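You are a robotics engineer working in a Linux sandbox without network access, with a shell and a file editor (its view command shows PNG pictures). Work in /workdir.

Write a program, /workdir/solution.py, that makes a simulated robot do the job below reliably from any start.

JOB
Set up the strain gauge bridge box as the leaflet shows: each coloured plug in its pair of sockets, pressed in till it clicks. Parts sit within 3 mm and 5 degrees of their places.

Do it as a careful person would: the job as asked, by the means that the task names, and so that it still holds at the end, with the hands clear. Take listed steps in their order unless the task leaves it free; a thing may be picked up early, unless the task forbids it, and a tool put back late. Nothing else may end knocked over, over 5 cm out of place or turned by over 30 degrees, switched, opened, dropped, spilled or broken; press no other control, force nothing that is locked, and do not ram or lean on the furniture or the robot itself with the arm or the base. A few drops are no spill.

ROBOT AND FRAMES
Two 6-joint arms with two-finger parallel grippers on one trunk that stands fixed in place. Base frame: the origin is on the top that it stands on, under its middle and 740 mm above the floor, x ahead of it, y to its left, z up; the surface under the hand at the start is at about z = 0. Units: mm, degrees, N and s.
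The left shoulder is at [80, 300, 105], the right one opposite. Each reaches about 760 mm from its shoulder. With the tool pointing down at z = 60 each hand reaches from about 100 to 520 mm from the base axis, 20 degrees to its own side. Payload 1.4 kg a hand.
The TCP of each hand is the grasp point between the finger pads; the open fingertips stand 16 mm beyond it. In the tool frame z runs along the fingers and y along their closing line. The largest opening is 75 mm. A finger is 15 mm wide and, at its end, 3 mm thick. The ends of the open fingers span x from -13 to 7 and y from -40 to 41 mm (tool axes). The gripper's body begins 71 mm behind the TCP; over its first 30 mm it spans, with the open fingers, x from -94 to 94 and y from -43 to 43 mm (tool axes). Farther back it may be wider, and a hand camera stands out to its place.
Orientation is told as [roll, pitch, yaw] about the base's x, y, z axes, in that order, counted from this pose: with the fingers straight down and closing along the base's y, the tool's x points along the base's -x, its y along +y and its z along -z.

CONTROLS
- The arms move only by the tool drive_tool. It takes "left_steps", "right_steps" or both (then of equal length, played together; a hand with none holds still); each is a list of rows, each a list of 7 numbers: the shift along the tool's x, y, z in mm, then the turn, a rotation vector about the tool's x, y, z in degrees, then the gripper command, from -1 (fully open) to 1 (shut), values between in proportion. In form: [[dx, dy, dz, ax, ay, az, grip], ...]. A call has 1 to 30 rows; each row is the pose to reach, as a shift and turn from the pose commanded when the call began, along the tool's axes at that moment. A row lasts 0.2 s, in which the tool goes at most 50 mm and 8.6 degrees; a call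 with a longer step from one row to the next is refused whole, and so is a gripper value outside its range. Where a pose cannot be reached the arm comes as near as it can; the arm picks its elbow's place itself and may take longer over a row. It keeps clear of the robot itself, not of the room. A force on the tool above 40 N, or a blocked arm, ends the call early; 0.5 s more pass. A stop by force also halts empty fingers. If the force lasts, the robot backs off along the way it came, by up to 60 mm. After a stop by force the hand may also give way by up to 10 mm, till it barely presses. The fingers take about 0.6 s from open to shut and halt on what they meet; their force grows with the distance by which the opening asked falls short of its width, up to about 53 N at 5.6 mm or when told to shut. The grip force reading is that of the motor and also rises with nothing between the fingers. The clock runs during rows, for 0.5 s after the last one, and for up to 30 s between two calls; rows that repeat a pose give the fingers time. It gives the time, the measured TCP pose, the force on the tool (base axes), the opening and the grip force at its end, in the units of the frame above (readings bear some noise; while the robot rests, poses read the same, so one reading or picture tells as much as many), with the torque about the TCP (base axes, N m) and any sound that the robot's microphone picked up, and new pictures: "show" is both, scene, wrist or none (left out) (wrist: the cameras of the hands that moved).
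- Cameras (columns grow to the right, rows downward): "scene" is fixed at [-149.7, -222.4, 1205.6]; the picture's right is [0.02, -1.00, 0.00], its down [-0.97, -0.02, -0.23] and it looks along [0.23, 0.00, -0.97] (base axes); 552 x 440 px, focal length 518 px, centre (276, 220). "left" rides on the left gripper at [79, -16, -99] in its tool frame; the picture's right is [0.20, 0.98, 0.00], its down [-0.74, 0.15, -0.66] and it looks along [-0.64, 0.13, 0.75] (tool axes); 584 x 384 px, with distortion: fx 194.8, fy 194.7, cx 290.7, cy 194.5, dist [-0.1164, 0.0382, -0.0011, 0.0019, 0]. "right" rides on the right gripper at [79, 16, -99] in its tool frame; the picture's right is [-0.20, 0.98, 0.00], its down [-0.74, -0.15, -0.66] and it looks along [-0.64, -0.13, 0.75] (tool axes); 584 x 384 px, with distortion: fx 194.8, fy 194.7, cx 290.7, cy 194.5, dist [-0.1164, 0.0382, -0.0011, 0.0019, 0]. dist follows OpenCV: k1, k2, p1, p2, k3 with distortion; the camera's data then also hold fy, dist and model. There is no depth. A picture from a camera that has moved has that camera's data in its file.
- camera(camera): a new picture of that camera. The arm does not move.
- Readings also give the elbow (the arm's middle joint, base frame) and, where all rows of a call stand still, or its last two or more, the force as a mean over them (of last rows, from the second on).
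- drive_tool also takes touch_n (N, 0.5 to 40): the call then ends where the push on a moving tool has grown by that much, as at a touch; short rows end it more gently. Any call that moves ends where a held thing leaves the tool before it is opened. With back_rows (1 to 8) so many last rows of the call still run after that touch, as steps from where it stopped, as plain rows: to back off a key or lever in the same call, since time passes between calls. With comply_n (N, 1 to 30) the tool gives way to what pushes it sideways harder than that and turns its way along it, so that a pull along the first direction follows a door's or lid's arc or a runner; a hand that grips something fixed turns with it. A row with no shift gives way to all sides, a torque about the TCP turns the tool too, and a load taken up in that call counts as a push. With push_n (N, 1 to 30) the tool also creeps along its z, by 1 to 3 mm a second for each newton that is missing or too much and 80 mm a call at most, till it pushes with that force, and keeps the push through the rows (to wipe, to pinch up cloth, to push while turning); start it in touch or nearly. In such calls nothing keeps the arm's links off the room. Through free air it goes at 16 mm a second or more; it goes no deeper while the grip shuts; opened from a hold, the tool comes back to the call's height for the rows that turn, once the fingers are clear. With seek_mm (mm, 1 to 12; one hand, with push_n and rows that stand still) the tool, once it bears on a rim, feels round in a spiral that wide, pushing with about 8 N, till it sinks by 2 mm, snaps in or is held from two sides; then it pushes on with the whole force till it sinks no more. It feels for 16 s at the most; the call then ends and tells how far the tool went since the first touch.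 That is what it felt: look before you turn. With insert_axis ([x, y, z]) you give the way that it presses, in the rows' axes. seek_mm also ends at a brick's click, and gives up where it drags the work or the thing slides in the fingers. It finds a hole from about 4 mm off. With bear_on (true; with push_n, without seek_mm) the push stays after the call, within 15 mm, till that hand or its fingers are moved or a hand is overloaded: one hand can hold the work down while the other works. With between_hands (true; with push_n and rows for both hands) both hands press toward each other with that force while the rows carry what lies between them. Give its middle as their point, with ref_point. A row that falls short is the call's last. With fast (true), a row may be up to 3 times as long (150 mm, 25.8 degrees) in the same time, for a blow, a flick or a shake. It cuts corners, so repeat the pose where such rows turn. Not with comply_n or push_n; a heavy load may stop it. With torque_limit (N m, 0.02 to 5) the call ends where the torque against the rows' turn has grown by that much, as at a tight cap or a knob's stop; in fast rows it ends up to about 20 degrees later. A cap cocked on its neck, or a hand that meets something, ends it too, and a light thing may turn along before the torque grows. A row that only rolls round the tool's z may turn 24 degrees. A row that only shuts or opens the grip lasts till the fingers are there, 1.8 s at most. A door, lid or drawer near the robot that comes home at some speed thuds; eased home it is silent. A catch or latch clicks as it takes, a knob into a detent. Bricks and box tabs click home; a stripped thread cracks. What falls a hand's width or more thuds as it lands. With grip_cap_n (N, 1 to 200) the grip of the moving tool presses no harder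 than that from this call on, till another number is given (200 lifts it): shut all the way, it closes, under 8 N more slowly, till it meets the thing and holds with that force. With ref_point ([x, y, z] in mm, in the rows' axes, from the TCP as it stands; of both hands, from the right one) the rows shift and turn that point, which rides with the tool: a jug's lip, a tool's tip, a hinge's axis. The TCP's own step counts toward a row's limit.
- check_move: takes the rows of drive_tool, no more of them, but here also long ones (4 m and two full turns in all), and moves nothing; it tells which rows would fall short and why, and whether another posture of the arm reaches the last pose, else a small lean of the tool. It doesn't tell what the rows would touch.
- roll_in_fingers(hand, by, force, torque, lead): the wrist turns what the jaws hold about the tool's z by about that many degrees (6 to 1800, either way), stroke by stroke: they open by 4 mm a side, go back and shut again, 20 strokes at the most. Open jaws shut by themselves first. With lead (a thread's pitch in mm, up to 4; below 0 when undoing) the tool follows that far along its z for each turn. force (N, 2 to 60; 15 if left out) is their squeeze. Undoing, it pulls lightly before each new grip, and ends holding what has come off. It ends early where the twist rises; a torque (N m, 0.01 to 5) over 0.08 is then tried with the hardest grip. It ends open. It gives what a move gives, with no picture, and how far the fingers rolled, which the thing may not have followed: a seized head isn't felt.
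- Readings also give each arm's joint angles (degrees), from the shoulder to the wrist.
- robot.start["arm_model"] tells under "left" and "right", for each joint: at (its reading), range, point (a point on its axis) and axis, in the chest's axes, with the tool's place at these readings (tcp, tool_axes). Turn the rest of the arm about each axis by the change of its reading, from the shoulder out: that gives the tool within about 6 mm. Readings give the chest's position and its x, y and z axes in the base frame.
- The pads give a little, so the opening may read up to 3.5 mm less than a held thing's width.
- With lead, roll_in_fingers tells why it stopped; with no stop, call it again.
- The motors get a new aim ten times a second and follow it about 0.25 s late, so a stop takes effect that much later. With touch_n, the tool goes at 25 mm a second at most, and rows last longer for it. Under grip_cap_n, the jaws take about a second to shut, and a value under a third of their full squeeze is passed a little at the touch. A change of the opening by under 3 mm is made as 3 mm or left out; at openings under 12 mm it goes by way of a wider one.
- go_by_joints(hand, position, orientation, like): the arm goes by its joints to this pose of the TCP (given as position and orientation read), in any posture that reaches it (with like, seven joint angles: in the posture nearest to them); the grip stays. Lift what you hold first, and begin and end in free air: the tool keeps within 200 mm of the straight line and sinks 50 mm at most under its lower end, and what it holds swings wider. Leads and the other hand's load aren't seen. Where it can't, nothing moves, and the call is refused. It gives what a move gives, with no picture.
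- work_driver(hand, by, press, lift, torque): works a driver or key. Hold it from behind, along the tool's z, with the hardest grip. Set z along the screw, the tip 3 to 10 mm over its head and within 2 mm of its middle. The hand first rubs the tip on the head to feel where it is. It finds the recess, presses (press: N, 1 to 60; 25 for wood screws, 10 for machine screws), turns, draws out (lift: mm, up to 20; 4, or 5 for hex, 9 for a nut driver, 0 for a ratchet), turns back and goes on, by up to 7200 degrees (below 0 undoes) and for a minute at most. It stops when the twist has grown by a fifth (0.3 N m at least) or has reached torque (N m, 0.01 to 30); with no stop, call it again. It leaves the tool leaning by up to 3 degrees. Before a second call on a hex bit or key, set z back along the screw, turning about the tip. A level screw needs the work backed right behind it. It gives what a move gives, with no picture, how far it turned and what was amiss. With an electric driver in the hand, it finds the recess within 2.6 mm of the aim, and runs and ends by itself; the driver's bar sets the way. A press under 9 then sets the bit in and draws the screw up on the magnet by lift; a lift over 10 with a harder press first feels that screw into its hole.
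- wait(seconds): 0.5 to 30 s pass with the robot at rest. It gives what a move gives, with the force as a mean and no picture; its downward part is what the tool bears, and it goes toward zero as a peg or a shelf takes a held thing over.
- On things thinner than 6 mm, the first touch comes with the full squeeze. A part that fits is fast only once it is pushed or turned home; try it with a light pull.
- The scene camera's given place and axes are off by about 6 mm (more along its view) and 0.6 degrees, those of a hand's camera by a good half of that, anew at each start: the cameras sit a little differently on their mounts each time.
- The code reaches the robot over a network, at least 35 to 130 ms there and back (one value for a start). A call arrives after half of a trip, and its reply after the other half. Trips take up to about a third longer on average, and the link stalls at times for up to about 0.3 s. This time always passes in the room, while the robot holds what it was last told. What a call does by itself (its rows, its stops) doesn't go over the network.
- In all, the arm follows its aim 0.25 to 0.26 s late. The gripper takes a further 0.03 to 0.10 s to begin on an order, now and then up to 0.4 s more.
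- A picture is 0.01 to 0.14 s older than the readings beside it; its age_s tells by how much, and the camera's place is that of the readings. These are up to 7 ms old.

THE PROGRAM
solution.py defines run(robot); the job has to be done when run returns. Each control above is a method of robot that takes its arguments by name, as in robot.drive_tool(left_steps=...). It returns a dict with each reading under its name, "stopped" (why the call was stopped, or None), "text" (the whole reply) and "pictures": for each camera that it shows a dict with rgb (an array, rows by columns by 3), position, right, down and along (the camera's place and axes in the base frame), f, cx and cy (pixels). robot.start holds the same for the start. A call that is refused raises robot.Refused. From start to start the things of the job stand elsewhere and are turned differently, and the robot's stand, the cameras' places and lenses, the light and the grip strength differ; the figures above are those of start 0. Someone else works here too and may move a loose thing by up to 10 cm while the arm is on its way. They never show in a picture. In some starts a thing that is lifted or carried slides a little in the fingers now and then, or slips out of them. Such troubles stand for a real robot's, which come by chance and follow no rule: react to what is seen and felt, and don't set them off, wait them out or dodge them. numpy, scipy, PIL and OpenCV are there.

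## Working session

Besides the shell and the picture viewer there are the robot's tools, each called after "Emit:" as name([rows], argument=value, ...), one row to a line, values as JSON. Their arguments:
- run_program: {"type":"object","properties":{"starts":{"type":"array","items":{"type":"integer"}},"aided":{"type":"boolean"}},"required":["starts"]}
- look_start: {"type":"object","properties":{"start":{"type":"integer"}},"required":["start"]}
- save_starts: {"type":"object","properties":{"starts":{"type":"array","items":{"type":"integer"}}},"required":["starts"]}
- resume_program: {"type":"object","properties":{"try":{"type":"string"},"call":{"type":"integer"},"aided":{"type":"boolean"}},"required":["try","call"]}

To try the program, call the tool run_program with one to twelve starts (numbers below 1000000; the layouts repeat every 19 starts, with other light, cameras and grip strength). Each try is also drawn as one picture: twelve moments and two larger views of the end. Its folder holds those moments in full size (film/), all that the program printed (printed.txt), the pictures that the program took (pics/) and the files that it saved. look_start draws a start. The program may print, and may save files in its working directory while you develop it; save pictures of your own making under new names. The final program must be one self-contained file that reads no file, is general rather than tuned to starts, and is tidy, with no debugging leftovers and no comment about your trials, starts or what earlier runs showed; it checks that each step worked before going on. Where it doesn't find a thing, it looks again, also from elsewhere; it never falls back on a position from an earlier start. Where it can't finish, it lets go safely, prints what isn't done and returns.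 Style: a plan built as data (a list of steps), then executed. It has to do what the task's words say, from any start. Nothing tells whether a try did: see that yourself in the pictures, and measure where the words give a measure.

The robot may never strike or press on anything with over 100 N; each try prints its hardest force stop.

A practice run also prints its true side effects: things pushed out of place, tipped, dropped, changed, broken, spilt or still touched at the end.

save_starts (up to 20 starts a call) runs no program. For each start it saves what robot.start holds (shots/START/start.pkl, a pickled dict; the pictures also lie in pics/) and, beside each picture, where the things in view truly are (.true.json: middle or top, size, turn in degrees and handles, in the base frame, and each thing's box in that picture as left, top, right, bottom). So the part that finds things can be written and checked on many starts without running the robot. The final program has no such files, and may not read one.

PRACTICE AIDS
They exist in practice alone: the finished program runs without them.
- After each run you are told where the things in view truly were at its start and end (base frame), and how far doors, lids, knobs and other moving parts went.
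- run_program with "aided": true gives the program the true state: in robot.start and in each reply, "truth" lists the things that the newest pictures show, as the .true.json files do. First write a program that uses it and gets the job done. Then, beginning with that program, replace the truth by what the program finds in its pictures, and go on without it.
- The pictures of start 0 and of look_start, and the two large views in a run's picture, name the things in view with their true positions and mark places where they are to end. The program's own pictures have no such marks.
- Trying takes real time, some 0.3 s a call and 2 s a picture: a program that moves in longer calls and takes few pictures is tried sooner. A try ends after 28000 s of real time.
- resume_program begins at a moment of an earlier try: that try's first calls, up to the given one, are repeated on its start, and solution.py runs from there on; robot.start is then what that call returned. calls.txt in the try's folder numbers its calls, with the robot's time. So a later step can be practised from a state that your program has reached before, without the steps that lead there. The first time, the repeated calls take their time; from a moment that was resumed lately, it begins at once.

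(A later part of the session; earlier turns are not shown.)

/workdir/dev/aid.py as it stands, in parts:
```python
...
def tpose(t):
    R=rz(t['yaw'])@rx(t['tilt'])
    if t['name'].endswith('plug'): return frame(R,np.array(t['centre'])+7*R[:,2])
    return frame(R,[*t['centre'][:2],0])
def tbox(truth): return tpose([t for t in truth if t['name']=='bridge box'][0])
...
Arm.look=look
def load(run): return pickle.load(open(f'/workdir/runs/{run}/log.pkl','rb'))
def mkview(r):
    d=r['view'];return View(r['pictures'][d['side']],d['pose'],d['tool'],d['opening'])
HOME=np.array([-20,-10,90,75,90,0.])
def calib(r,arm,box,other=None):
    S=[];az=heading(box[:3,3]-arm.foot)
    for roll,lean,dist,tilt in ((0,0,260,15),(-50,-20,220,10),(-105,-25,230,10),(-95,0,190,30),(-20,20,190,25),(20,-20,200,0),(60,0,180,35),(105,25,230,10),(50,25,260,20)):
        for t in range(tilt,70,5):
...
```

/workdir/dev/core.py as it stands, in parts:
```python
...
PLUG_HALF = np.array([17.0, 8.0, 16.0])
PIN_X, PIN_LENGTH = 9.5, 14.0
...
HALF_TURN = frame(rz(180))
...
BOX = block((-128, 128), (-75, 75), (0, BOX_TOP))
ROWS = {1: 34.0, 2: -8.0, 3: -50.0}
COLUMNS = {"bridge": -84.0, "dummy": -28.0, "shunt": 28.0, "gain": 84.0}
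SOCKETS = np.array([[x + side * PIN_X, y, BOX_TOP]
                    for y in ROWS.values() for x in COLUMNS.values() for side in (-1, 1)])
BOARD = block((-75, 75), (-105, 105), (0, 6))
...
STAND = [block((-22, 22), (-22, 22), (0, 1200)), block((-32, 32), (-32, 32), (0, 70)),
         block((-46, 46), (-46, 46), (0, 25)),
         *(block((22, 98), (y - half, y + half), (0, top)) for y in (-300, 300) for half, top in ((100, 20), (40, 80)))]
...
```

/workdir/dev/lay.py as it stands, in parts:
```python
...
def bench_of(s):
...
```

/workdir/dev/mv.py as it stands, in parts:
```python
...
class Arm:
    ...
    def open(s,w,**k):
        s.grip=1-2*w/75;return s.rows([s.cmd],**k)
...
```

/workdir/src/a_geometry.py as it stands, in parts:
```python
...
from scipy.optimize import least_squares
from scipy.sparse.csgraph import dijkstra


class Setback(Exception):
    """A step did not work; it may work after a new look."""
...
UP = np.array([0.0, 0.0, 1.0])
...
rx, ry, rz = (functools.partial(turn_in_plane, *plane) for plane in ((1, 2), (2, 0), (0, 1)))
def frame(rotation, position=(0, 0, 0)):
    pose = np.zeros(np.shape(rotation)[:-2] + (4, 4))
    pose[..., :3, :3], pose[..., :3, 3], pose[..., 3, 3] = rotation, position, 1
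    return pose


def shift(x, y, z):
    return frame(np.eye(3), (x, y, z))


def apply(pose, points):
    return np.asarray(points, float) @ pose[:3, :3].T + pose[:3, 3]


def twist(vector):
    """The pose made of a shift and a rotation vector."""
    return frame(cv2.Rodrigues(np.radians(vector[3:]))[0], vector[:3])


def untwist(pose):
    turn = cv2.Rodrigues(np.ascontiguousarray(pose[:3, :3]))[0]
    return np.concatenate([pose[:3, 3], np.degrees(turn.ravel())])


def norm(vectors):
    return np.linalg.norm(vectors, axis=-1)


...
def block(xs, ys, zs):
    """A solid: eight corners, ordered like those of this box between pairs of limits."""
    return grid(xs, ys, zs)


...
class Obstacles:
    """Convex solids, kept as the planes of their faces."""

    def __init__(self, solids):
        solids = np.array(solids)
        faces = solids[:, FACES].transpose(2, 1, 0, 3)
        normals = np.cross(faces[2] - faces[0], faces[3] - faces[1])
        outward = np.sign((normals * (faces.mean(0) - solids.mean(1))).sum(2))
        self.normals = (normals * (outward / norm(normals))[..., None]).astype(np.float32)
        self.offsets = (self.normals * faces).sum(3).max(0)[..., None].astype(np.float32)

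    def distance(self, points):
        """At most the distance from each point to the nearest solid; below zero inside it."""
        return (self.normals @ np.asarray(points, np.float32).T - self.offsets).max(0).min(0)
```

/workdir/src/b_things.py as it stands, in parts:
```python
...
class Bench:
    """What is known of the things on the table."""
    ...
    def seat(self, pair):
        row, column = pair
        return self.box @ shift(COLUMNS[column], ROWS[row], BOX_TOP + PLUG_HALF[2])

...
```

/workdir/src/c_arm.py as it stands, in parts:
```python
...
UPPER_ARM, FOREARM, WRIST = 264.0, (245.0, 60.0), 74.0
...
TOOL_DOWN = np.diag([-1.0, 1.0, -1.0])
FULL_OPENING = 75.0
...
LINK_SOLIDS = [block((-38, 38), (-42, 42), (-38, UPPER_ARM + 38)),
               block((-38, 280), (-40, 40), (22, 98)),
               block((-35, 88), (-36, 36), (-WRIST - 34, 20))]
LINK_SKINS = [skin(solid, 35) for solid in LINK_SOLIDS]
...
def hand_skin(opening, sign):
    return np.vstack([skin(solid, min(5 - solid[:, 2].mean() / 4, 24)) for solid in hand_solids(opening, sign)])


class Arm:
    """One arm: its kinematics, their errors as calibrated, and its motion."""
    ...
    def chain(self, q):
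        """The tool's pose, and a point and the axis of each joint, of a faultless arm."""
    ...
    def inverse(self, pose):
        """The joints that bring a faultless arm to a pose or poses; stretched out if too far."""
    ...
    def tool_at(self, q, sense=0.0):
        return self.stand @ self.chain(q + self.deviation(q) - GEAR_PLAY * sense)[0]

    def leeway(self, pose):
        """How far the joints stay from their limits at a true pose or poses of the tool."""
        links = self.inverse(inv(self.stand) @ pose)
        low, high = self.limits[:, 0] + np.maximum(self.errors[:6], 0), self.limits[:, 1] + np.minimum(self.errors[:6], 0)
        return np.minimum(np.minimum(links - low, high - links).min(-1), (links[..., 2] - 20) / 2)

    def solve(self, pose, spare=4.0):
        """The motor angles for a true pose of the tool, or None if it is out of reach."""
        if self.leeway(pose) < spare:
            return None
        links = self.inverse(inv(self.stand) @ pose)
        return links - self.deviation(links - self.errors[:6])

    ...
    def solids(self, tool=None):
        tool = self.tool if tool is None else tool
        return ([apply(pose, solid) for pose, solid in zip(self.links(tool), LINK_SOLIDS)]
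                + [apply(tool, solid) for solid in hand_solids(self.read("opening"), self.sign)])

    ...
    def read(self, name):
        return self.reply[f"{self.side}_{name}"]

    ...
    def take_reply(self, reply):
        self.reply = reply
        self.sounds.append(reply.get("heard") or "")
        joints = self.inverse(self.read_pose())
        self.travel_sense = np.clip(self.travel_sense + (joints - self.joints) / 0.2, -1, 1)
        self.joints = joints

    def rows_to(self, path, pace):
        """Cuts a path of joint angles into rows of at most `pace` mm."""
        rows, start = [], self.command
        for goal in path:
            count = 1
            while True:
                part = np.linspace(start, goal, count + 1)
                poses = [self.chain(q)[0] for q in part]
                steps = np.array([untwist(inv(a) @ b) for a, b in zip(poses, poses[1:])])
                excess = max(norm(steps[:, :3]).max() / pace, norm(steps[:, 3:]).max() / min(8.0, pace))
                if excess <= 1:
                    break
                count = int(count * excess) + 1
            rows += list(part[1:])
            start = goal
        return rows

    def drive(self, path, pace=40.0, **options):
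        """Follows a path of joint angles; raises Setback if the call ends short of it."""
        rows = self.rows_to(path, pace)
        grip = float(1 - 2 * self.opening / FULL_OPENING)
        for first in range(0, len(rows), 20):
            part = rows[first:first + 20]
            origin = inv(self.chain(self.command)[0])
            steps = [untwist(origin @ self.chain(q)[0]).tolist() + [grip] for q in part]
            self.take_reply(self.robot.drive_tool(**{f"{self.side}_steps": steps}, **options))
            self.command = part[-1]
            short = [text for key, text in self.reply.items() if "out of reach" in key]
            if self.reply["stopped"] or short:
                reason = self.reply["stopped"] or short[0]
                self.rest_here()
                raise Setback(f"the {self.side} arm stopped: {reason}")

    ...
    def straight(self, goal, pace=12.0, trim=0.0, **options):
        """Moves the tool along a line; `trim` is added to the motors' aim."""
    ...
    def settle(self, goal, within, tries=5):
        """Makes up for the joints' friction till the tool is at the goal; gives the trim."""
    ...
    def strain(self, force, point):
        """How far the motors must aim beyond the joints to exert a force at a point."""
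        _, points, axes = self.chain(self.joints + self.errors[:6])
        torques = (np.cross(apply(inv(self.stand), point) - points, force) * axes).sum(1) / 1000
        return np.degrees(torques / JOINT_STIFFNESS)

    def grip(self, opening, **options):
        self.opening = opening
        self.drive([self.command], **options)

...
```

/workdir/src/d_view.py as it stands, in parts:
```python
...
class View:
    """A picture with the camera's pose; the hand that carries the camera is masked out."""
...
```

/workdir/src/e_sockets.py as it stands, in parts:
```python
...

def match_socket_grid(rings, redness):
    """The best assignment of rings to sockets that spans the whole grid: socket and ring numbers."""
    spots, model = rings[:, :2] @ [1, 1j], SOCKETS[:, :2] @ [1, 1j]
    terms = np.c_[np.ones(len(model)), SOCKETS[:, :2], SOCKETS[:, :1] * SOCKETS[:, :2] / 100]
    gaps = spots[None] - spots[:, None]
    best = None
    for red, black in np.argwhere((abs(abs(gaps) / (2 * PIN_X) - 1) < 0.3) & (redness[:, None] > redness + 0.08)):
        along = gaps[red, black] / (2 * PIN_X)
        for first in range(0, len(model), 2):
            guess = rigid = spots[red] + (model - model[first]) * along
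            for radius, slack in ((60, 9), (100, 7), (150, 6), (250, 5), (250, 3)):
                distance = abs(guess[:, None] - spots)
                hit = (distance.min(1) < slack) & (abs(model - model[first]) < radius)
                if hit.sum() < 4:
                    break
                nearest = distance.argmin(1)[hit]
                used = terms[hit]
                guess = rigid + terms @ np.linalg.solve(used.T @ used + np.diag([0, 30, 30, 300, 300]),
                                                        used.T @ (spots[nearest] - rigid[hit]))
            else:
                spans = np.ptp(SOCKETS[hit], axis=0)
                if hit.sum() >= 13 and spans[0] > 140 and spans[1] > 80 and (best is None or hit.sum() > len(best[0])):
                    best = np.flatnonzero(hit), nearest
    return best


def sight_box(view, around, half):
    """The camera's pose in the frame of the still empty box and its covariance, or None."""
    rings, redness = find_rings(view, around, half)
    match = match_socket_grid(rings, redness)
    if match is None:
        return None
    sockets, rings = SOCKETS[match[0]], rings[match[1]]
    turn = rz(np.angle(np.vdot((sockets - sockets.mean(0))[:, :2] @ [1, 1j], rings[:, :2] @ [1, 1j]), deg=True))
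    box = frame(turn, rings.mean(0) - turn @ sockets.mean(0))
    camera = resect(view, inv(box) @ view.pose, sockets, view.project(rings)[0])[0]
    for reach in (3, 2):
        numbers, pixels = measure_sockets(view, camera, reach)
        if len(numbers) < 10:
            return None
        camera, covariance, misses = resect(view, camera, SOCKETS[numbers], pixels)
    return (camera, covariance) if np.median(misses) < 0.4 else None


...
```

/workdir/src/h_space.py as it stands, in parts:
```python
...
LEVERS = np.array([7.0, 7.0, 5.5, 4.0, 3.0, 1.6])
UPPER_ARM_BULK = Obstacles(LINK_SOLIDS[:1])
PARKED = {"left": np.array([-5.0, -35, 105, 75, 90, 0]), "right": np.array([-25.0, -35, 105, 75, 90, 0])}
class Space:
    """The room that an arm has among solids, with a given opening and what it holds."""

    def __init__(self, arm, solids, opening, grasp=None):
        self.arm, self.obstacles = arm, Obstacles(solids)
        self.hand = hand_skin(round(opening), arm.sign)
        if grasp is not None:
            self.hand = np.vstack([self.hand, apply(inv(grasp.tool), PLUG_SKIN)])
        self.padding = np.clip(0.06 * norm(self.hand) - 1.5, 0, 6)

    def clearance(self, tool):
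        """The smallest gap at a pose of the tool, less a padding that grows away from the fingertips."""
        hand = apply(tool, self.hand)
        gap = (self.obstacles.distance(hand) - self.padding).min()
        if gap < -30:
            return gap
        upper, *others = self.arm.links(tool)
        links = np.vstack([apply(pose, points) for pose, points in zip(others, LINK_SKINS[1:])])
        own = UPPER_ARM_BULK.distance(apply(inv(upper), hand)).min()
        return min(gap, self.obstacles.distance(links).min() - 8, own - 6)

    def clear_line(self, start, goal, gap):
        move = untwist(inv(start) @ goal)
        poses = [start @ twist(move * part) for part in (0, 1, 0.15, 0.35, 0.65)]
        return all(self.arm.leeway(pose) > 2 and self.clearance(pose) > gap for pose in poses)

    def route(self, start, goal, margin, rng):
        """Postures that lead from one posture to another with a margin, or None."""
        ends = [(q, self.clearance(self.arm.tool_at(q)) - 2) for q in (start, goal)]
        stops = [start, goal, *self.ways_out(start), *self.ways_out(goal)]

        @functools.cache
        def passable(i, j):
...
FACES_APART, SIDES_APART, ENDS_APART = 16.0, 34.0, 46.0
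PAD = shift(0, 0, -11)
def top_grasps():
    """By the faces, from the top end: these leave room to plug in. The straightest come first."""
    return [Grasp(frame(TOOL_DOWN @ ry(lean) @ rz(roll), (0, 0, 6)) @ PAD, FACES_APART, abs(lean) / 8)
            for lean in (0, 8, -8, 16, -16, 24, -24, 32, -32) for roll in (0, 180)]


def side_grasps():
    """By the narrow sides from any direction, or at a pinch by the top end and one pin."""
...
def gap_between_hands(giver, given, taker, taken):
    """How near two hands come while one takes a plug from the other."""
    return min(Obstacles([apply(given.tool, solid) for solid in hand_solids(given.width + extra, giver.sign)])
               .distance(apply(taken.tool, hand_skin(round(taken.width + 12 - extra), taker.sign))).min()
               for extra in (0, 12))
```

```bash
cd /workdir && python3 - <<'E'
p='src/a_geometry.py';s=open(p).read()
s=s.replace('''    """Convex solids, kept as the planes of their faces."""

    def __init__(self, solids):''','''    """Convex solids, kept as the planes of their faces, with a berth round their sides."""

    def __init__(self, solids, berth=0.0):''')
s=s.replace("self.offsets = (self.normals * faces).sum(3).max(0)[..., None].astype(np.float32)","offsets = (self.normals * faces).sum(3).max(0) + berth * norm(self.normals[..., :2])\n        self.offsets = offsets[..., None].astype(np.float32)")
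s=s.replace('import dijkstra\n','import dijkstra\nfrom scipy.spatial import ConvexHull\nfrom scipy.spatial.transform import Rotation\n')
open(p,'w').write(s)
p='src/h_space.py';s=open(p).read()
s=s.replace('opening, grasp=None):\n        self.arm, self.obstacles = arm, Obstacles(solids)','opening, grasp=None, berth=0.0):\n        self.arm, self.opening, self.obstacles = arm, opening, Obstacles(solids, berth)')
s=s.replace('''        upper, *others = self.arm.links(tool)
        links = np.vstack([apply(pose, points) for pose, points in zip(others, LINK_SKINS[1:])])
        own = UPPER_ARM_BULK.distance(apply(inv(upper), hand)).min()
        return min(gap, self.obstacles.distance(links).min() - 8, own - 6)

    def clear_line(self, start, goal, gap):
        move = untwist(inv(start) @ goal)
        poses = [start @ twist(move * part) for part in (0, 1, 0.15, 0.35, 0.65)]
        return all(self.arm.leeway(pose) > 2 and self.clearance(pose) > gap for pose in poses)
''','''        upper, *others = self.arm.links(tool)
        links = np.vstack([apply(pose, points) for pose, points in zip(others, LINK_SKINS[1:])])
        return min(gap, self.obstacles.distance(links).min() - 8, self.gap_to_upper_arm(inv(upper) @ tool))

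    def gap_to_upper_arm(self, tool):
        return UPPER_ARM_CORE.distance(apply(tool, self.hand)).min()

    def clear_line(self, start, goal, gap):
        """Whether the tool can go straight between two poses. Near its own base, the robot is asked."""
        move = untwist(inv(start) @ goal)
        poses = [start @ twist(move * part) for part in (0, 1, 0.15, 0.35, 0.65)]
        if not all(self.clearance(pose) > gap and self.arm.leeway(pose) > 3 for pose in poses):
            return False
        return all(self.gap_to_upper_arm(inv(self.arm.links(pose)[0]) @ pose) > 26
                   or self.arm.admits(pose, self.opening) for pose in poses[:2])
''').replace('UPPER_ARM_BULK = Obstacles(LINK_SOLIDS[:1])','UPPER_ARM_CORE = Obstacles([block((-24, 24), (-28, 28), (-24, UPPER_ARM + 24))])')
open(p,'w').write(s)
p='src/c_arm.py';s=open(p).read()
s=s.replace('''    def rows_to(''','''    def row(self, q, opening):
        step = untwist(inv(self.chain(self.command)[0]) @ self.chain(q)[0])
        return [*step.tolist(), float(1 - 2 * opening / FULL_OPENING)]

    def admits(self, pose, opening):
        """Whether the robot lets the tool come a little nearer to the arm's base than this pose."""
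        inward = (self.foot - pose[:3, 3]) * [1, 1, 0]
        q = self.solve(shift(*2 * inward / norm(inward)) @ pose, 0)
        return q is not None and "no clear posture" not in self.robot.check_move(
            **{f"{self.side}_steps": [self.row(q, opening)]})["text"]

    def rows_to(''')
s=s.replace('''        grip = float(1 - 2 * self.opening / FULL_OPENING)
''','').replace('''            origin = inv(self.chain(self.command)[0])
            steps = [untwist(origin @ self.chain(q)[0]).tolist() + [grip] for q in part]
''','''            steps = [self.row(q, self.opening) for q in part]
''')
open(p,'w').write(s)
p='src/e_sockets.py';s=open(p).read()
s=s.replace('''                spans = np.ptp(SOCKETS[hit], axis=0)
                if hit.sum() >= 13 and spans[0] > 140 and spans[1] > 80 and (best is None or hit.sum() > len(best[0])):''','''                if spans_grid(SOCKETS[hit]) and (best is None or hit.sum() > len(best[0])):''')
s=s.replace('''def match_socket_grid(''','''def spans_grid(sockets):
    """Whether these sockets could not be taken for their neighbours."""
    return len(sockets) >= 13 and all((side * sockets[:, 0] > 60).sum() >= 2 for side in (-1, 1)) \\
        and all((sockets[:, 1] == y).sum() >= 2 for y in ROWS.values())


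def match_socket_grid(''').replace("if np.median(misses) < 0.4 else None","if spans_grid(SOCKETS[numbers[misses < 0.4]]) else None")
open(p,'w').write(s)
E
cat > src/i_mover.py <<'E'
# ---------------------------------------------------------------- moving about

class Mover:
    """Both arms over the bench."""

    def __init__(self, robot):
        self.arms = [Arm(robot, "right"), Arm(robot, "left")]
        self.bench = Bench()
        self.rng = np.random.default_rng(0)

    def other(self, arm):
        return self.arms[arm is self.arms[0]]

    def space(self, arm, opening, grasp=None, berth=0.0, but=None, other_tool=None):
        """The room for a planned move, with the other arm parked unless its tool is given."""
        other = self.other(arm)
        other_tool = other.tool_at(PARKED[other.side]) if other_tool is None else other_tool
        return Space(arm, self.bench.solids(but) + other.solids(other_tool), opening, grasp, berth)

    def go(self, arm, posture):
        """Brings an arm to a posture by a free way."""
        if abs(arm.command - posture).max() < 0.1:
            return
        space = self.space(arm, arm.grasp.width if arm.plug else arm.opening, arm.grasp,
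                           other_tool=self.other(arm).tool)
        way = space.route(arm.command, posture, 22, self.rng) or space.route(arm.command, posture, 10, self.rng)
        if way is None:
            raise Setback(f"the {arm.side} arm has no free way")
        arm.drive([q for stop in way for q in (stop, stop)])

    def park(self, arm):
        self.go(arm, PARKED[arm.side])

    def close_in(self, arm, goal, trim=0.0):
        """The last stretch to a pose; backs off if the hand is held up."""
        start = arm.command
        arm.straight(goal, pace=8, trim=trim)
        if norm((arm.tool - goal)[:3, 3]) < 7:
            arm.settle(goal, 0.9, tries=3)
        if norm((arm.tool - goal)[:3, 3]) > 4:
            arm.drive([start], pace=10)
            raise Setback(f"the {arm.side} hand was held up")


E
cat > src/k_worker.py <<'E'
# ---------------------------------------------------------------- handling plugs

LAYING_DOWN_COST = 7.0
# Berth from other things, how much wider than the plug the fingers open, and what that costs.
PICK_MARGINS = [(6, 16, 0), (3, 12, 2), (1.5, 9, 5), (0, 7, 9)]
SEARCH_OFFSETS = [(0, 0), (2.5, 0), (-2.5, 0), (0, 2.2), (0, -2.2)]


@dataclass
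class Pick:
    arm: Arm
    plug: Plug
    grasp: Grasp
    opening: float
    lift: np.ndarray


def stands(pose):
    return pose[2, 2] > 0.9


class Worker(Watcher):
    """Takes plugs up, passes them from hand to hand and plugs them in."""

    def __init__(self, robot):
        super().__init__(robot)
        self.top_grasps, self.side_grasps = top_grasps(), side_grasps()
        self.meeting_poses = frame(Rotation.random(50000, 0).as_matrix(),
                                   self.rng.uniform((140, -80, 120), (340, 160, 250), (50000, 3)))

    # Choosing

    def plan_seating(self, arm, grasp, pair):
        """The pose in which an arm can offer a plug in this grasp to its sockets, or None."""
        space = self.space(arm, grasp.width + 6, but=pair)
        tips = shift(0, 0, -PLUG_HALF[2] - PIN_LENGTH)
        for cant, turn in itertools.product((0, 4, -4, 8, -8), (0, 180)):
            offer = tips @ frame(rx(cant) @ rz(turn)) @ inv(tips)
            tool = shift(0, 0, 5) @ self.bench.seat(pair) @ offer @ grasp.tool
            if arm.leeway(tool) > 7 and space.clear_line(tool, shift(0, 0, 47) @ tool, 1):
                return offer
        return None

    def plan_pick(self, plugs, pair):
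        """The best way to take up one of these plugs for a pair of sockets."""
        @functools.cache
        def seats(arm, grasp):
            return self.plan_seating(arm, grasp, pair) is not None

        @functools.cache
        def leads_on(arm, grasp):
            if grasp.width == FACES_APART:
                return seats(arm, grasp)
            taker = self.other(arm)
            taken = next((top for top in self.top_grasps if seats(taker, top)), None)
            return taken is not None and gap_between_hands(arm, grasp, taker, taken) > 4

        options = []
        for plug, arm in itertools.product(plugs, self.arms):
            grasps = self.top_grasps if stands(plug.pose) else self.side_grasps
            tools = plug.pose @ np.array([grasp.tool for grasp in grasps])
            leeways = arm.leeway(tools)
            for berth, extra, cost in PICK_MARGINS:
                spaces = {width: self.space(arm, width + extra, berth=berth, but=plug)
                          for width in (FACES_APART, SIDES_APART, ENDS_APART)}
                options += [(cost + detour + grasps[i].cost + 25 / leeways[i], detour, plug, grasps[i], spaces)
                            for i in np.flatnonzero((leeways > 5) & (tools[:, 2, 2] < -0.55))
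                            for detour in (0, LAYING_DOWN_COST * (1 + 2 * stands(plug.pose)))]
        for _, detour, plug, grasp, spaces in sorted(options, key=lambda option: option[0]):
            space, tool = spaces[grasp.width], plug.pose @ grasp.tool
            if space.clearance(tool) > 1.5 and (detour or leads_on(space.arm, grasp)):
                for lift in [UP] if stands(plug.pose) else [UP, -tool[:3, 2]]:
                    if space.clear_line(tool, shift(*50 * lift) @ tool, 1.5):
                        return Pick(space.arm, plug, grasp, space.opening, lift)
        raise Setback(f"no hand can get at a {plugs[0].colour} plug")

    def plan_meeting(self, giver, grasps):
        """One of these grasps for the other hand, and a pose of the plug where it can take it."""
        taker, given = self.other(giver), giver.grasp

        def comfort(arm, tools):
            return np.minimum(arm.leeway(tools), 42 - abs(arm.inverse(tools)[:, 2] - 90))

        poses = self.meeting_poses[comfort(giver, self.meeting_poses @ given.tool) > 8]
        options = []
        for taken in itertools.islice((g for g in grasps if gap_between_hands(giver, given, taker, g) > 2), 2):
            ease = np.minimum(comfort(giver, poses @ given.tool), comfort(taker, poses @ taken.tool))
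            options += [(poses[i, 2, 3] / 12 - min(ease[i], 20), taken, poses[i]) for i in np.flatnonzero(ease > 8)]
        for _, taken, pose in sorted(options, key=lambda option: option[0])[:200]:
            hands = [(giver, given, pose @ given.tool), (taker, taken, pose @ taken.tool)]
            if all(Space(arm, self.bench.solids(), 50).clearance(tool) > 25
                   and self.space(arm, grasp.width, other_tool=other_tool).clear_line(
                       tool @ shift(0, 0, -20), tool @ shift(0, 0, -60), 5)
                   for (arm, grasp, tool), (_, _, other_tool) in zip(hands, hands[::-1])):
                return taken, pose
        return None

    def plan_laying_down(self, arm, picker):
        """A pose flat on the table, clear of everything, where the picker can take the plug up well."""
        bench, count = self.bench, 6000
        poses = frame(rz(self.rng.uniform(0, 360, count)) @ rx(90),
                      self.rng.uniform((40, -250, PLUG_HALF[1]), (450, 250, PLUG_HALF[1]), (count, 3)))
        regrasp = poses @ frame(rx(-100) @ TOOL_DOWN @ rz(-90), (0, 0, -7)) @ PAD @ shift(0, 0, -2)
        if arm.grasp.tool[1, 2] > 0:
            poses = poses @ HALF_TURN
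        lowest = apply(poses[0] @ arm.grasp.tool, hand_skin(round(arm.grasp.width), arm.sign))[:, 2].min()
        poses = shift(0, 0, max(1.0, 2.5 - lowest)) @ poses
        known = np.vstack([*STAND, apply(bench.box, BOX), *(apply(board, BOARD) for board in bench.boards)])
        sides = ConvexHull(known[:, :2]).equations
        on_table = (poses[:, :2, 3] @ sides[:, :2].T + sides[:, 2]).max(1) < -15
        room = Obstacles(bench.solids()[1:]).distance(poses[:, :3, 3] * [1, 1, 0] + 3 * UP)
        ease = np.minimum(arm.leeway(poses @ arm.grasp.tool), picker.leeway(regrasp))
        merit = np.where(on_table & (room > 32) & (ease > 6), np.minimum(ease, 20) + np.minimum(room, 65) / 2, 0)
        spaces = self.space(arm, arm.grasp.width + 14, berth=5), self.space(picker, SIDES_APART + 16, berth=6)
        for i in np.argsort(-merit)[:min(300, np.count_nonzero(merit))]:
            if all(space.clear_line(tool, shift(0, 0, 50) @ tool, 0.5)
                   for space, tool in zip(spaces, (poses[i] @ arm.grasp.tool, regrasp[i]))):
                return poses[i]
        return None

    # Doing

    def shut_on(self, arm, grasp):
        """Shuts the fingers and checks that they hold a plug."""
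        wide = arm.opening
        arm.grip(0)
        if not -4 < arm.read("opening") - grasp.width < 4:
            arm.grip(wide)
            raise Setback(f"the {arm.side} hand missed the plug")

    def take_up(self, pick):
        arm, plug = pick.arm, pick.plug

        def above(height):
            return shift(*height * pick.lift) @ plug.pose @ pick.grasp.tool

        self.park(self.other(arm))
        arm.opening = pick.opening
        self.go(arm, arm.solve(above(50), 0))
        views = [self.look(arm)]
        self.locate_resting(plug, views)
        arm.straight(above(24))
        trim = arm.settle(above(24), 1.2, tries=2)
        self.locate_resting(plug, views + [self.look(arm)])
        self.close_in(arm, above(0), trim)
        self.shut_on(arm, pick.grasp)
        self.bench.loose.remove(plug)
        arm.plug, arm.grasp = plug, pick.grasp
        arm.straight(above(50))
        self.locate_held(arm)

    def hand_over(self, giver, taken, pose):
        taker, plug = self.other(giver), giver.plug
        self.go(giver, giver.solve(pose @ giver.grasp.tool))
        plug.pose = giver.tool @ inv(giver.grasp.tool)
        taker.opening = taken.width + 16
        self.go(taker, taker.solve(pose @ taken.tool @ shift(0, 0, -60), 0))
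        trim = 0.0
        for distance in (32, 24):
            taker.straight(plug.pose @ taken.tool @ shift(0, 0, -distance), trim=trim)
            trim = taker.settle(plug.pose @ taken.tool @ shift(0, 0, -distance), 1.5, tries=1)
            giver.take_reply(taker.reply)
            self.locate_offered(giver, taker)
        if gap_between_hands(giver, giver.grasp, taker, taken) < 1:
            raise Setback("the plug has slid in the fingers")
        self.close_in(taker, plug.pose @ taken.tool, trim)
        self.shut_on(taker, taken)
        taker.plug, taker.grasp = plug, taken
        self.let_go(giver, 12, -50 * giver.tool[:3, 2])
        self.park(giver)
        self.locate_held(taker)

    def let_go(self, arm, extra, retreat):
        arm.plug = arm.grasp = None
        arm.grip(arm.read("opening") + extra)
        arm.straight(shift(*retreat) @ arm.tool)

    def lay_down(self, arm, pose):
        plug, tool = arm.plug, pose @ arm.grasp.tool
        self.go(arm, arm.solve(shift(0, 0, 50) @ tool, 0))
        arm.straight(tool, pace=10)
        arm.settle(tool, 2.0, tries=1)
        plug.pose = frame(pose[:3, :3], [*(arm.tool @ inv(arm.grasp.tool))[:2, 3], PLUG_HALF[1]])
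        self.bench.loose.append(plug)
        self.let_go(arm, 14, 45 * UP)
        self.locate_resting(plug, [self.look(arm)])

    def press(self, arm, seated, point, forces, ceiling):
        """Bears down toward a pose of the tool, harder and harder; gives whether it clicked."""
        arm.sounds.clear()
        for force in forces:
            height = arm.tool[2, 3] - seated[2, 3]
            aim = arm.solve(shift(0, 0, min(height, ceiling)) @ seated, 0)
            if height < -2 or aim is None:
                break
            arm.drive([aim + arm.strain(-force * UP, point)], pace=6)
            if any("snap" in sound or "click" in sound for sound in arm.sounds):
                return True
        return False

    def plug_in(self, arm, offer, pair):
        bench, plug = self.bench, arm.plug

        def seated(x=0.0, y=0.0):
            return bench.seat(pair) @ shift(x, y, 0) @ offer @ arm.grasp.tool

        self.go(arm, arm.solve(shift(0, 0, 52) @ seated(), 0))
        self.track_box(self.look(arm))
        self.locate_held(arm)
        arm.straight(shift(0, 0, 24) @ seated())
        self.track_box(self.look(arm))
        self.locate_held(arm)
        for offset in SEARCH_OFFSETS:
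            arm.straight(shift(0, 0, 19) @ seated(*offset), pace=6)
            trim = arm.settle(shift(0, 0, 18) @ seated(*offset), 0.7)
            arm.straight(shift(0, 0, 10) @ seated(*offset), pace=3, trim=trim)
            clicked = self.press(arm, seated(*offset), bench.seat(pair)[:3, 3], [5], 10)
            if arm.tool[2, 3] - seated()[2, 3] < 11.5:
                break
            arm.drive([arm.solve(shift(0, 0, 24) @ seated(), 0)], pace=8)
        else:
            raise Setback("the pins did not find their sockets")
        clicked = clicked or self.press(arm, seated(*offset), bench.seat(pair)[:3, 3], [10, 15, 19, 23], 10)
        bench.plugged[pair] = plug
        plug.clicked = clicked
        arm.drive([arm.joints], pace=10)
        self.let_go(arm, 7, 45 * UP)

    def advance(self, colour, pair):
        """Makes the next move that brings a plug of this colour nearer to its sockets."""
        arm = next((arm for arm in self.arms if arm.plug), None)
        if arm is None:
            return self.take_up(self.plan_pick(self.plugs_of(colour), pair))
        taker = self.other(arm)
        if arm.grasp.width == FACES_APART:
            offer = self.plan_seating(arm, arm.grasp, pair)
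            if offer is not None:
                return self.plug_in(arm, offer, pair)
            meeting = self.plan_meeting(arm, sorted(self.side_grasps, key=lambda grasp: grasp.cost)[:100])
        else:
            meeting = self.plan_meeting(arm, (top for top in self.top_grasps
                                              if self.plan_seating(taker, top, pair) is not None))
        if meeting is not None:
            return self.hand_over(arm, *meeting)
        picker = max(self.arms, key=lambda arm: norm(arm.foot - self.bench.seat(pair)[:3, 3]))
        pose = self.plan_laying_down(arm, picker)
        if pose is None:
            raise Setback("there is no room to lay the plug down")
        return self.lay_down(arm, pose)


E
cat > src/j_watcher.py <<'E'
class Watcher(Mover):
    pass


E
cat > dev/log.py <<'E'
import pickle,time,cv2,numpy as np
class Log:
    """Wraps the robot and keeps every call and reply."""
    def __init__(s,robot): s.r=robot;s.start=robot.start;s.Refused=robot.Refused;s.L=[('start',{},robot.start)];s.tag='';s.f=open('trace.txt','w');s.time=0;s.truth=robot.start.get('truth');s.t0=time.time()
    def __getattr__(s,n):
        f=getattr(s.r,n)
        def g(**k):
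            t=time.time();r=f(**k);r2=dict(r);r2['real']=time.time()-t;r2['tag']=s.tag
            r2['pictures']={c:dict(p,rgb=cv2.imencode('.png',np.asarray(p['rgb'],np.uint8))[1]) for c,p in r.get('pictures',{}).items()}
            for c,p in r2['pictures'].items(): p['rgb'].tofile(f'im{len(s.L)}{c}.bin');p['rgb']=f'im{len(s.L)}{c}.bin'
            s.L.append((n,k,r2));s.time=r.get('time',s.time);s.truth=r.get('truth',s.truth)
            if r.get('heard'): s.say('heard',r['heard'])
            return r
        return g
    def say(s,*a): print(f'[{len(s.L)-1} {s.time:.0f}s]',*a,file=s.f,flush=True)
    def save(s): s.say('real',round(time.time()-s.t0),'cpu',round(time.process_time()));pickle.dump(s.L,open('log.pkl','wb'))
E
python3 - <<'E'
p='dev/aid.py';s=open(p).read()
s=s.replace("def load(run): return pickle.load(open(f'/workdir/runs/{run}/log.pkl','rb'))",'''def load(run):
    L=pickle.load(open(f'/workdir/runs/{run}/log.pkl','rb'))
    for x in L:
        for p in x[2].get('pictures',{}).values():
            if isinstance(p['rgb'],str):p['rgb']=f'/workdir/runs/{run}/'+p['rgb']
    return L
def pic(p): return dict(p,rgb=cv2.imdecode(np.fromfile(p['rgb'],np.uint8),1)) if isinstance(p['rgb'],str) else p''').replace("View(r['pictures'][d['side']],","View(pic(r['pictures'][d['side']]),")
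s=s.replace("    return frame(R,[*t['centre'][:2],0])","    return frame(rz(t['yaw']),[*t['centre'][:2],0])")
s+='''PLAN_=[(c,(r,k)) for r,cs in((1,'black blue yellow white'),(2,'black green red orange'),(3,'black - red white')) for c,k in zip(cs.split(),COLUMNS) if c!='-']
'''
open(p,'w').write(s)
E
./build.sh; cat > dev/dry.py <<'E'
"""Kinematic dry run of the planner on the 19 layouts."""
import sys;sys.path.insert(0,'/workdir/dev')
from lay import *
class Fake:
    class Refused(Exception):pass
    def __init__(s,n): s.start=pickle.load(open(f'/workdir/shots/{n}/start.pkl','rb'));s.st={k:v for k,v in s.start.items()};s.st['stopped']=None;s.time=0;s.T={}
    def pose(s,h):
        if h not in s.T: r,p,y=s.st[h+'_orientation'];s.T[h]=frame(rz(y)@ry(p)@rx(r)@TOOL_DOWN,s.st[h+'_position'])
        return s.T[h]
    def drive_tool(s,**k):
        for h in('left','right'):
            if h+'_steps' in k:
                row=k[h+'_steps'][-1];T=s.T[h]=s.pose(h)@twist(np.array(row[:6]));s.time+=.6+.2*len(k[h+'_steps'])
                s.st[h+'_position']=T[:3,3];s.st[h+'_orientation']=Rotation.from_matrix(T[:3,:3]@TOOL_DOWN).as_euler('xyz',degrees=True)
                if row[6]<1:s.st[h+'_opening']=(1-row[6])*37.5
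        return dict(s.st)
    def check_move(s,**k): return dict(text='')
class Dry(Worker):
    def look(s,a):pass
    def locate_resting(s,*a):pass
    def locate_held(s,*a):pass
    def locate_offered(s,*a):pass
    def track_box(s,*a):pass
    def plugs_of(s,c): return [p for p in s.bench.loose if p.colour==c]
    def shut_on(s,a,g): a.robot.st[a.side+'_opening']=g.width;a.grip(0)
    def press(s,*a): return True
    def take_up(s,p): s.o+=f'{p.arm.side[0]}{ {16:"W",34:"N",46:"L"}[p.grasp.width]}{p.grasp.cost:.0f}/{p.opening-p.grasp.width:.0f}';super().take_up(p)
    def hand_over(s,g,t,p): s.o+=f'H{p[2,3]:.0f}';super().hand_over(g,t,p)
    def lay_down(s,*a): s.o+='_';super().lay_down(*a)
for n in map(int,sys.argv[1:]):
    r=Fake(n);w=Dry(r);w.bench=bench_of(n);w.o='';t=time.time()
    for a in w.arms:a.drive([PARKED[a.side]])
    for c,pair in PLAN_:
        w.o+=' '+c[:3]+':'
        try:
            for k in range(8):
                if pair in w.bench.plugged:break
                w.advance(c,pair)
        except Setback as e:
            w.o+=f'!!{e}!!'
            for a in w.arms:a.plug=a.grasp=None;a.drive([PARKED[a.side]])
    print(n,f'{r.time:.0f}s cpu{time.time()-t:.0f}',w.o,flush=True)
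E
export OMP_NUM_THREADS=1 OPENBLAS_NUM_THREADS=1; (timeout 550 python3 dev/dry.py 0 1 2 3 4 5 6 7 8 9 > v/a.txt 2>&1 &) ; timeout 550 python3 dev/dry.py 10 11 12 13 14 15 16 17 18 > v/b.txt 2>&1; sleep 20; cat v/a.txt v/b.txt
```

```text
0 470s cpu10  bla:rW0/16 blu:rW0/16 yel:rL9/16_lN0/16H154 whi:lN3/12H162 bla:lN1/16H128 gre:lN1/16H128 red:rW0/16 ora:rW0/16 bla:rN2/16H125 red:rN0/16_lN0/16H154 whi:rN0/16_lN0/16H154
1 438s cpu6  bla:rW0/16 blu:rW2/16 yel:lN0/16H205 whi:lN1/16H171 bla:rN3/16H228 gre:rN4/9H161 red:rW4/16 ora:rW0/16 bla:rN1/16H137 red:rL9/16_lN1/16H204 whi:rN2/16_lN0/16H205
2 395s cpu11  bla:lN0/16H154 blu:rW0/16 yel:lN2/16_lN0/16H154 whi:lN1/16H126!!the right arm has no free way!! bla:lW1/16 gre:lN0/16H154 red:rW0/16 ora:rW2/16 bla:rN3/9H162 red:rN0/16H180 whi:rL9/16_lN0/16H154
3 429s cpu11  bla:rN0/16H159 blu:rW0/16 yel:lN1/16H148 whi:lN0/16H154 bla:rW0/16 gre:rN1/16H137 red:rW0/16 ora:rW1/16 bla:rN2/16H126 red:rN7/9_lN0/16H154 whi:rL9/16_lN0/16H154
4 404s cpu7  bla:lW1/16 blu:rW0/16 yel:rN2/16H125 whi:lN1/12H126 bla:lN1/16H154 gre:lN0/16H154 red:rW0/16 ora:rW2/16 bla:rN3/16H129 red:rN2/16_rN1/16H137 whi:rN2/16H125
5 444s cpu9  bla:rW0/16 blu:rW0/16 yel:lN1/16H148 whi:lN2/16H132 bla:rN1/16H120 gre:rN6/16_lN0/16H154 red:rW0/16 ora:rW1/16 bla:lN1/16H154 red:rL9/16_lN0/16H154 whi:rN1/16_lN0/16H154
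6 411s cpu7  bla:rN1/16H121 blu:rW0/16 yel:lN1/16H140 whi:rN0/16H159 bla:lW1/16 gre:rN0/12H120 red:rN0/16H159 ora:rW2/16 bla:lN1/16_lN1/16H154 red:rW0/16 whi:rN5/9H201
7 460s cpu11  bla:rW0/16 blu:rW0/16 yel:lN0/16H154 whi:rN1/16_lN1/16H154 bla:rN1/16H127 gre:lN6/16_lN0/16H154 red:rW0/16 ora:rW1/16 bla:rN0/12H120 red:rN0/16_lN0/16H154 whi:lN3/12_lN0/16H154
8 472s cpu11  bla:rN1/16_lN0/16H154 blu:rW0/16 yel:lN1/16H154 whi:rN1/16_lN0/16H154 bla:lW1/16 gre:rN0/16H120 red:rW0/16 ora:rW2/16 bla:rN6/12H120 red:rN4/12H184 whi:rN2/16_lN0/16H154
10 384s cpu10  bla:lN1/16H218 blu:rW0/16 yel:lN2/16!!there is no room to lay the plug down!! whi:lN2/16H126 bla:lW0/16 gre:rN6/16H129 red:rW0/16 ora:rW2/16 bla:rN1/9_lN0/16H154 red:rN0/16H120 whi:rN3/12H170
11 427s cpu9  bla:rN0/16H159 blu:rW0/16 yel:lN1/16_lN0/16H154 whi:lN2/16H126!!the right arm has no free way!! bla:rW0/16 gre:lN0/16H154 red:rW0/16 ora:rW1/16 bla:lN1/16H128 red:rN1/16_lN0/16H154 whi:rN0/16_lN0/16H154
12 423s cpu8  bla:rW0/16 blu:rW2/16 yel:lN0/16H213 whi:lN3/16H136 bla:rN0/16H180 gre:lN0/16H213 red:rW4/16 ora:rW0/16 bla:rN3/9_lN0/16H213 red:rN1/16_lN1/16H204 whi:rN1/16_lN0/16H213
13 372s cpu4  bla:lW0/16 blu:rW0/16 yel:rN2/16H159 whi:rN0/16H183 bla:rN1/16H128 gre:lN2/16H154 red:rW0/16 ora:lW2/16 bla:rN2/16H128 red:rN2/16H197 whi:lN3/16H125
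14 428s cpu6  bla:rW0/16 blu:rW0/16 yel:lN1/16H128 whi:rN0/16_lN0/16H154 bla:lN1/16H128 gre:rN0/16H178 red:rW0/16 ora:rW2/16 bla:rN1/9H121 red:rN1/16H128 whi:rN2/16_lN0/16H154
15 449s cpu8  bla:rN0/16_rN0/16H159 blu:rW0/16 yel:lN0/16H154 whi:rN0/16_lN0/16H154 bla:lN1/16H148 gre:rN0/16H178 red:rW0/16 ora:rW2/16 bla:lW1/16 red:rN0/16H135 whi:lN1/12_lN0/16H154
16 376s cpu6  bla:lW0/16 blu:rW0/16 yel:lL13/7H166 whi:rN0/16H178 bla:rN0/16H178 gre:lN1/16H154 red:rN0/16H178 ora:lW2/16 bla:lN2/16H235 red:rW0/16 whi:lN1/16H154
17 516s cpu11  bla:rN0/16_lN0/16H154 blu:rW0/16 yel:rN1/16_lN0/16H154 whi:lN0/16H154 bla:rW0/16 gre:lN2/16H132 red:rW0/16 ora:rW1/16 bla:rN1/16H121 red:rN1/16_lN1/16H154 whi:rN0/16_lN0/16_lN0/16_lN0/16_
18 457s cpu11  bla:lN0/16H154 blu:rW0/16 yel:lN2/12_lN0/16H154 whi:lN1/16H148 bla:rW0/16 gre:lN3/12_lN0/16H154 red:rW0/16 ora:rW1/16 bla:rN1/16H143 red:rN7/16_lN0/16H154 whi:rN2/16_lN0/16H154
```

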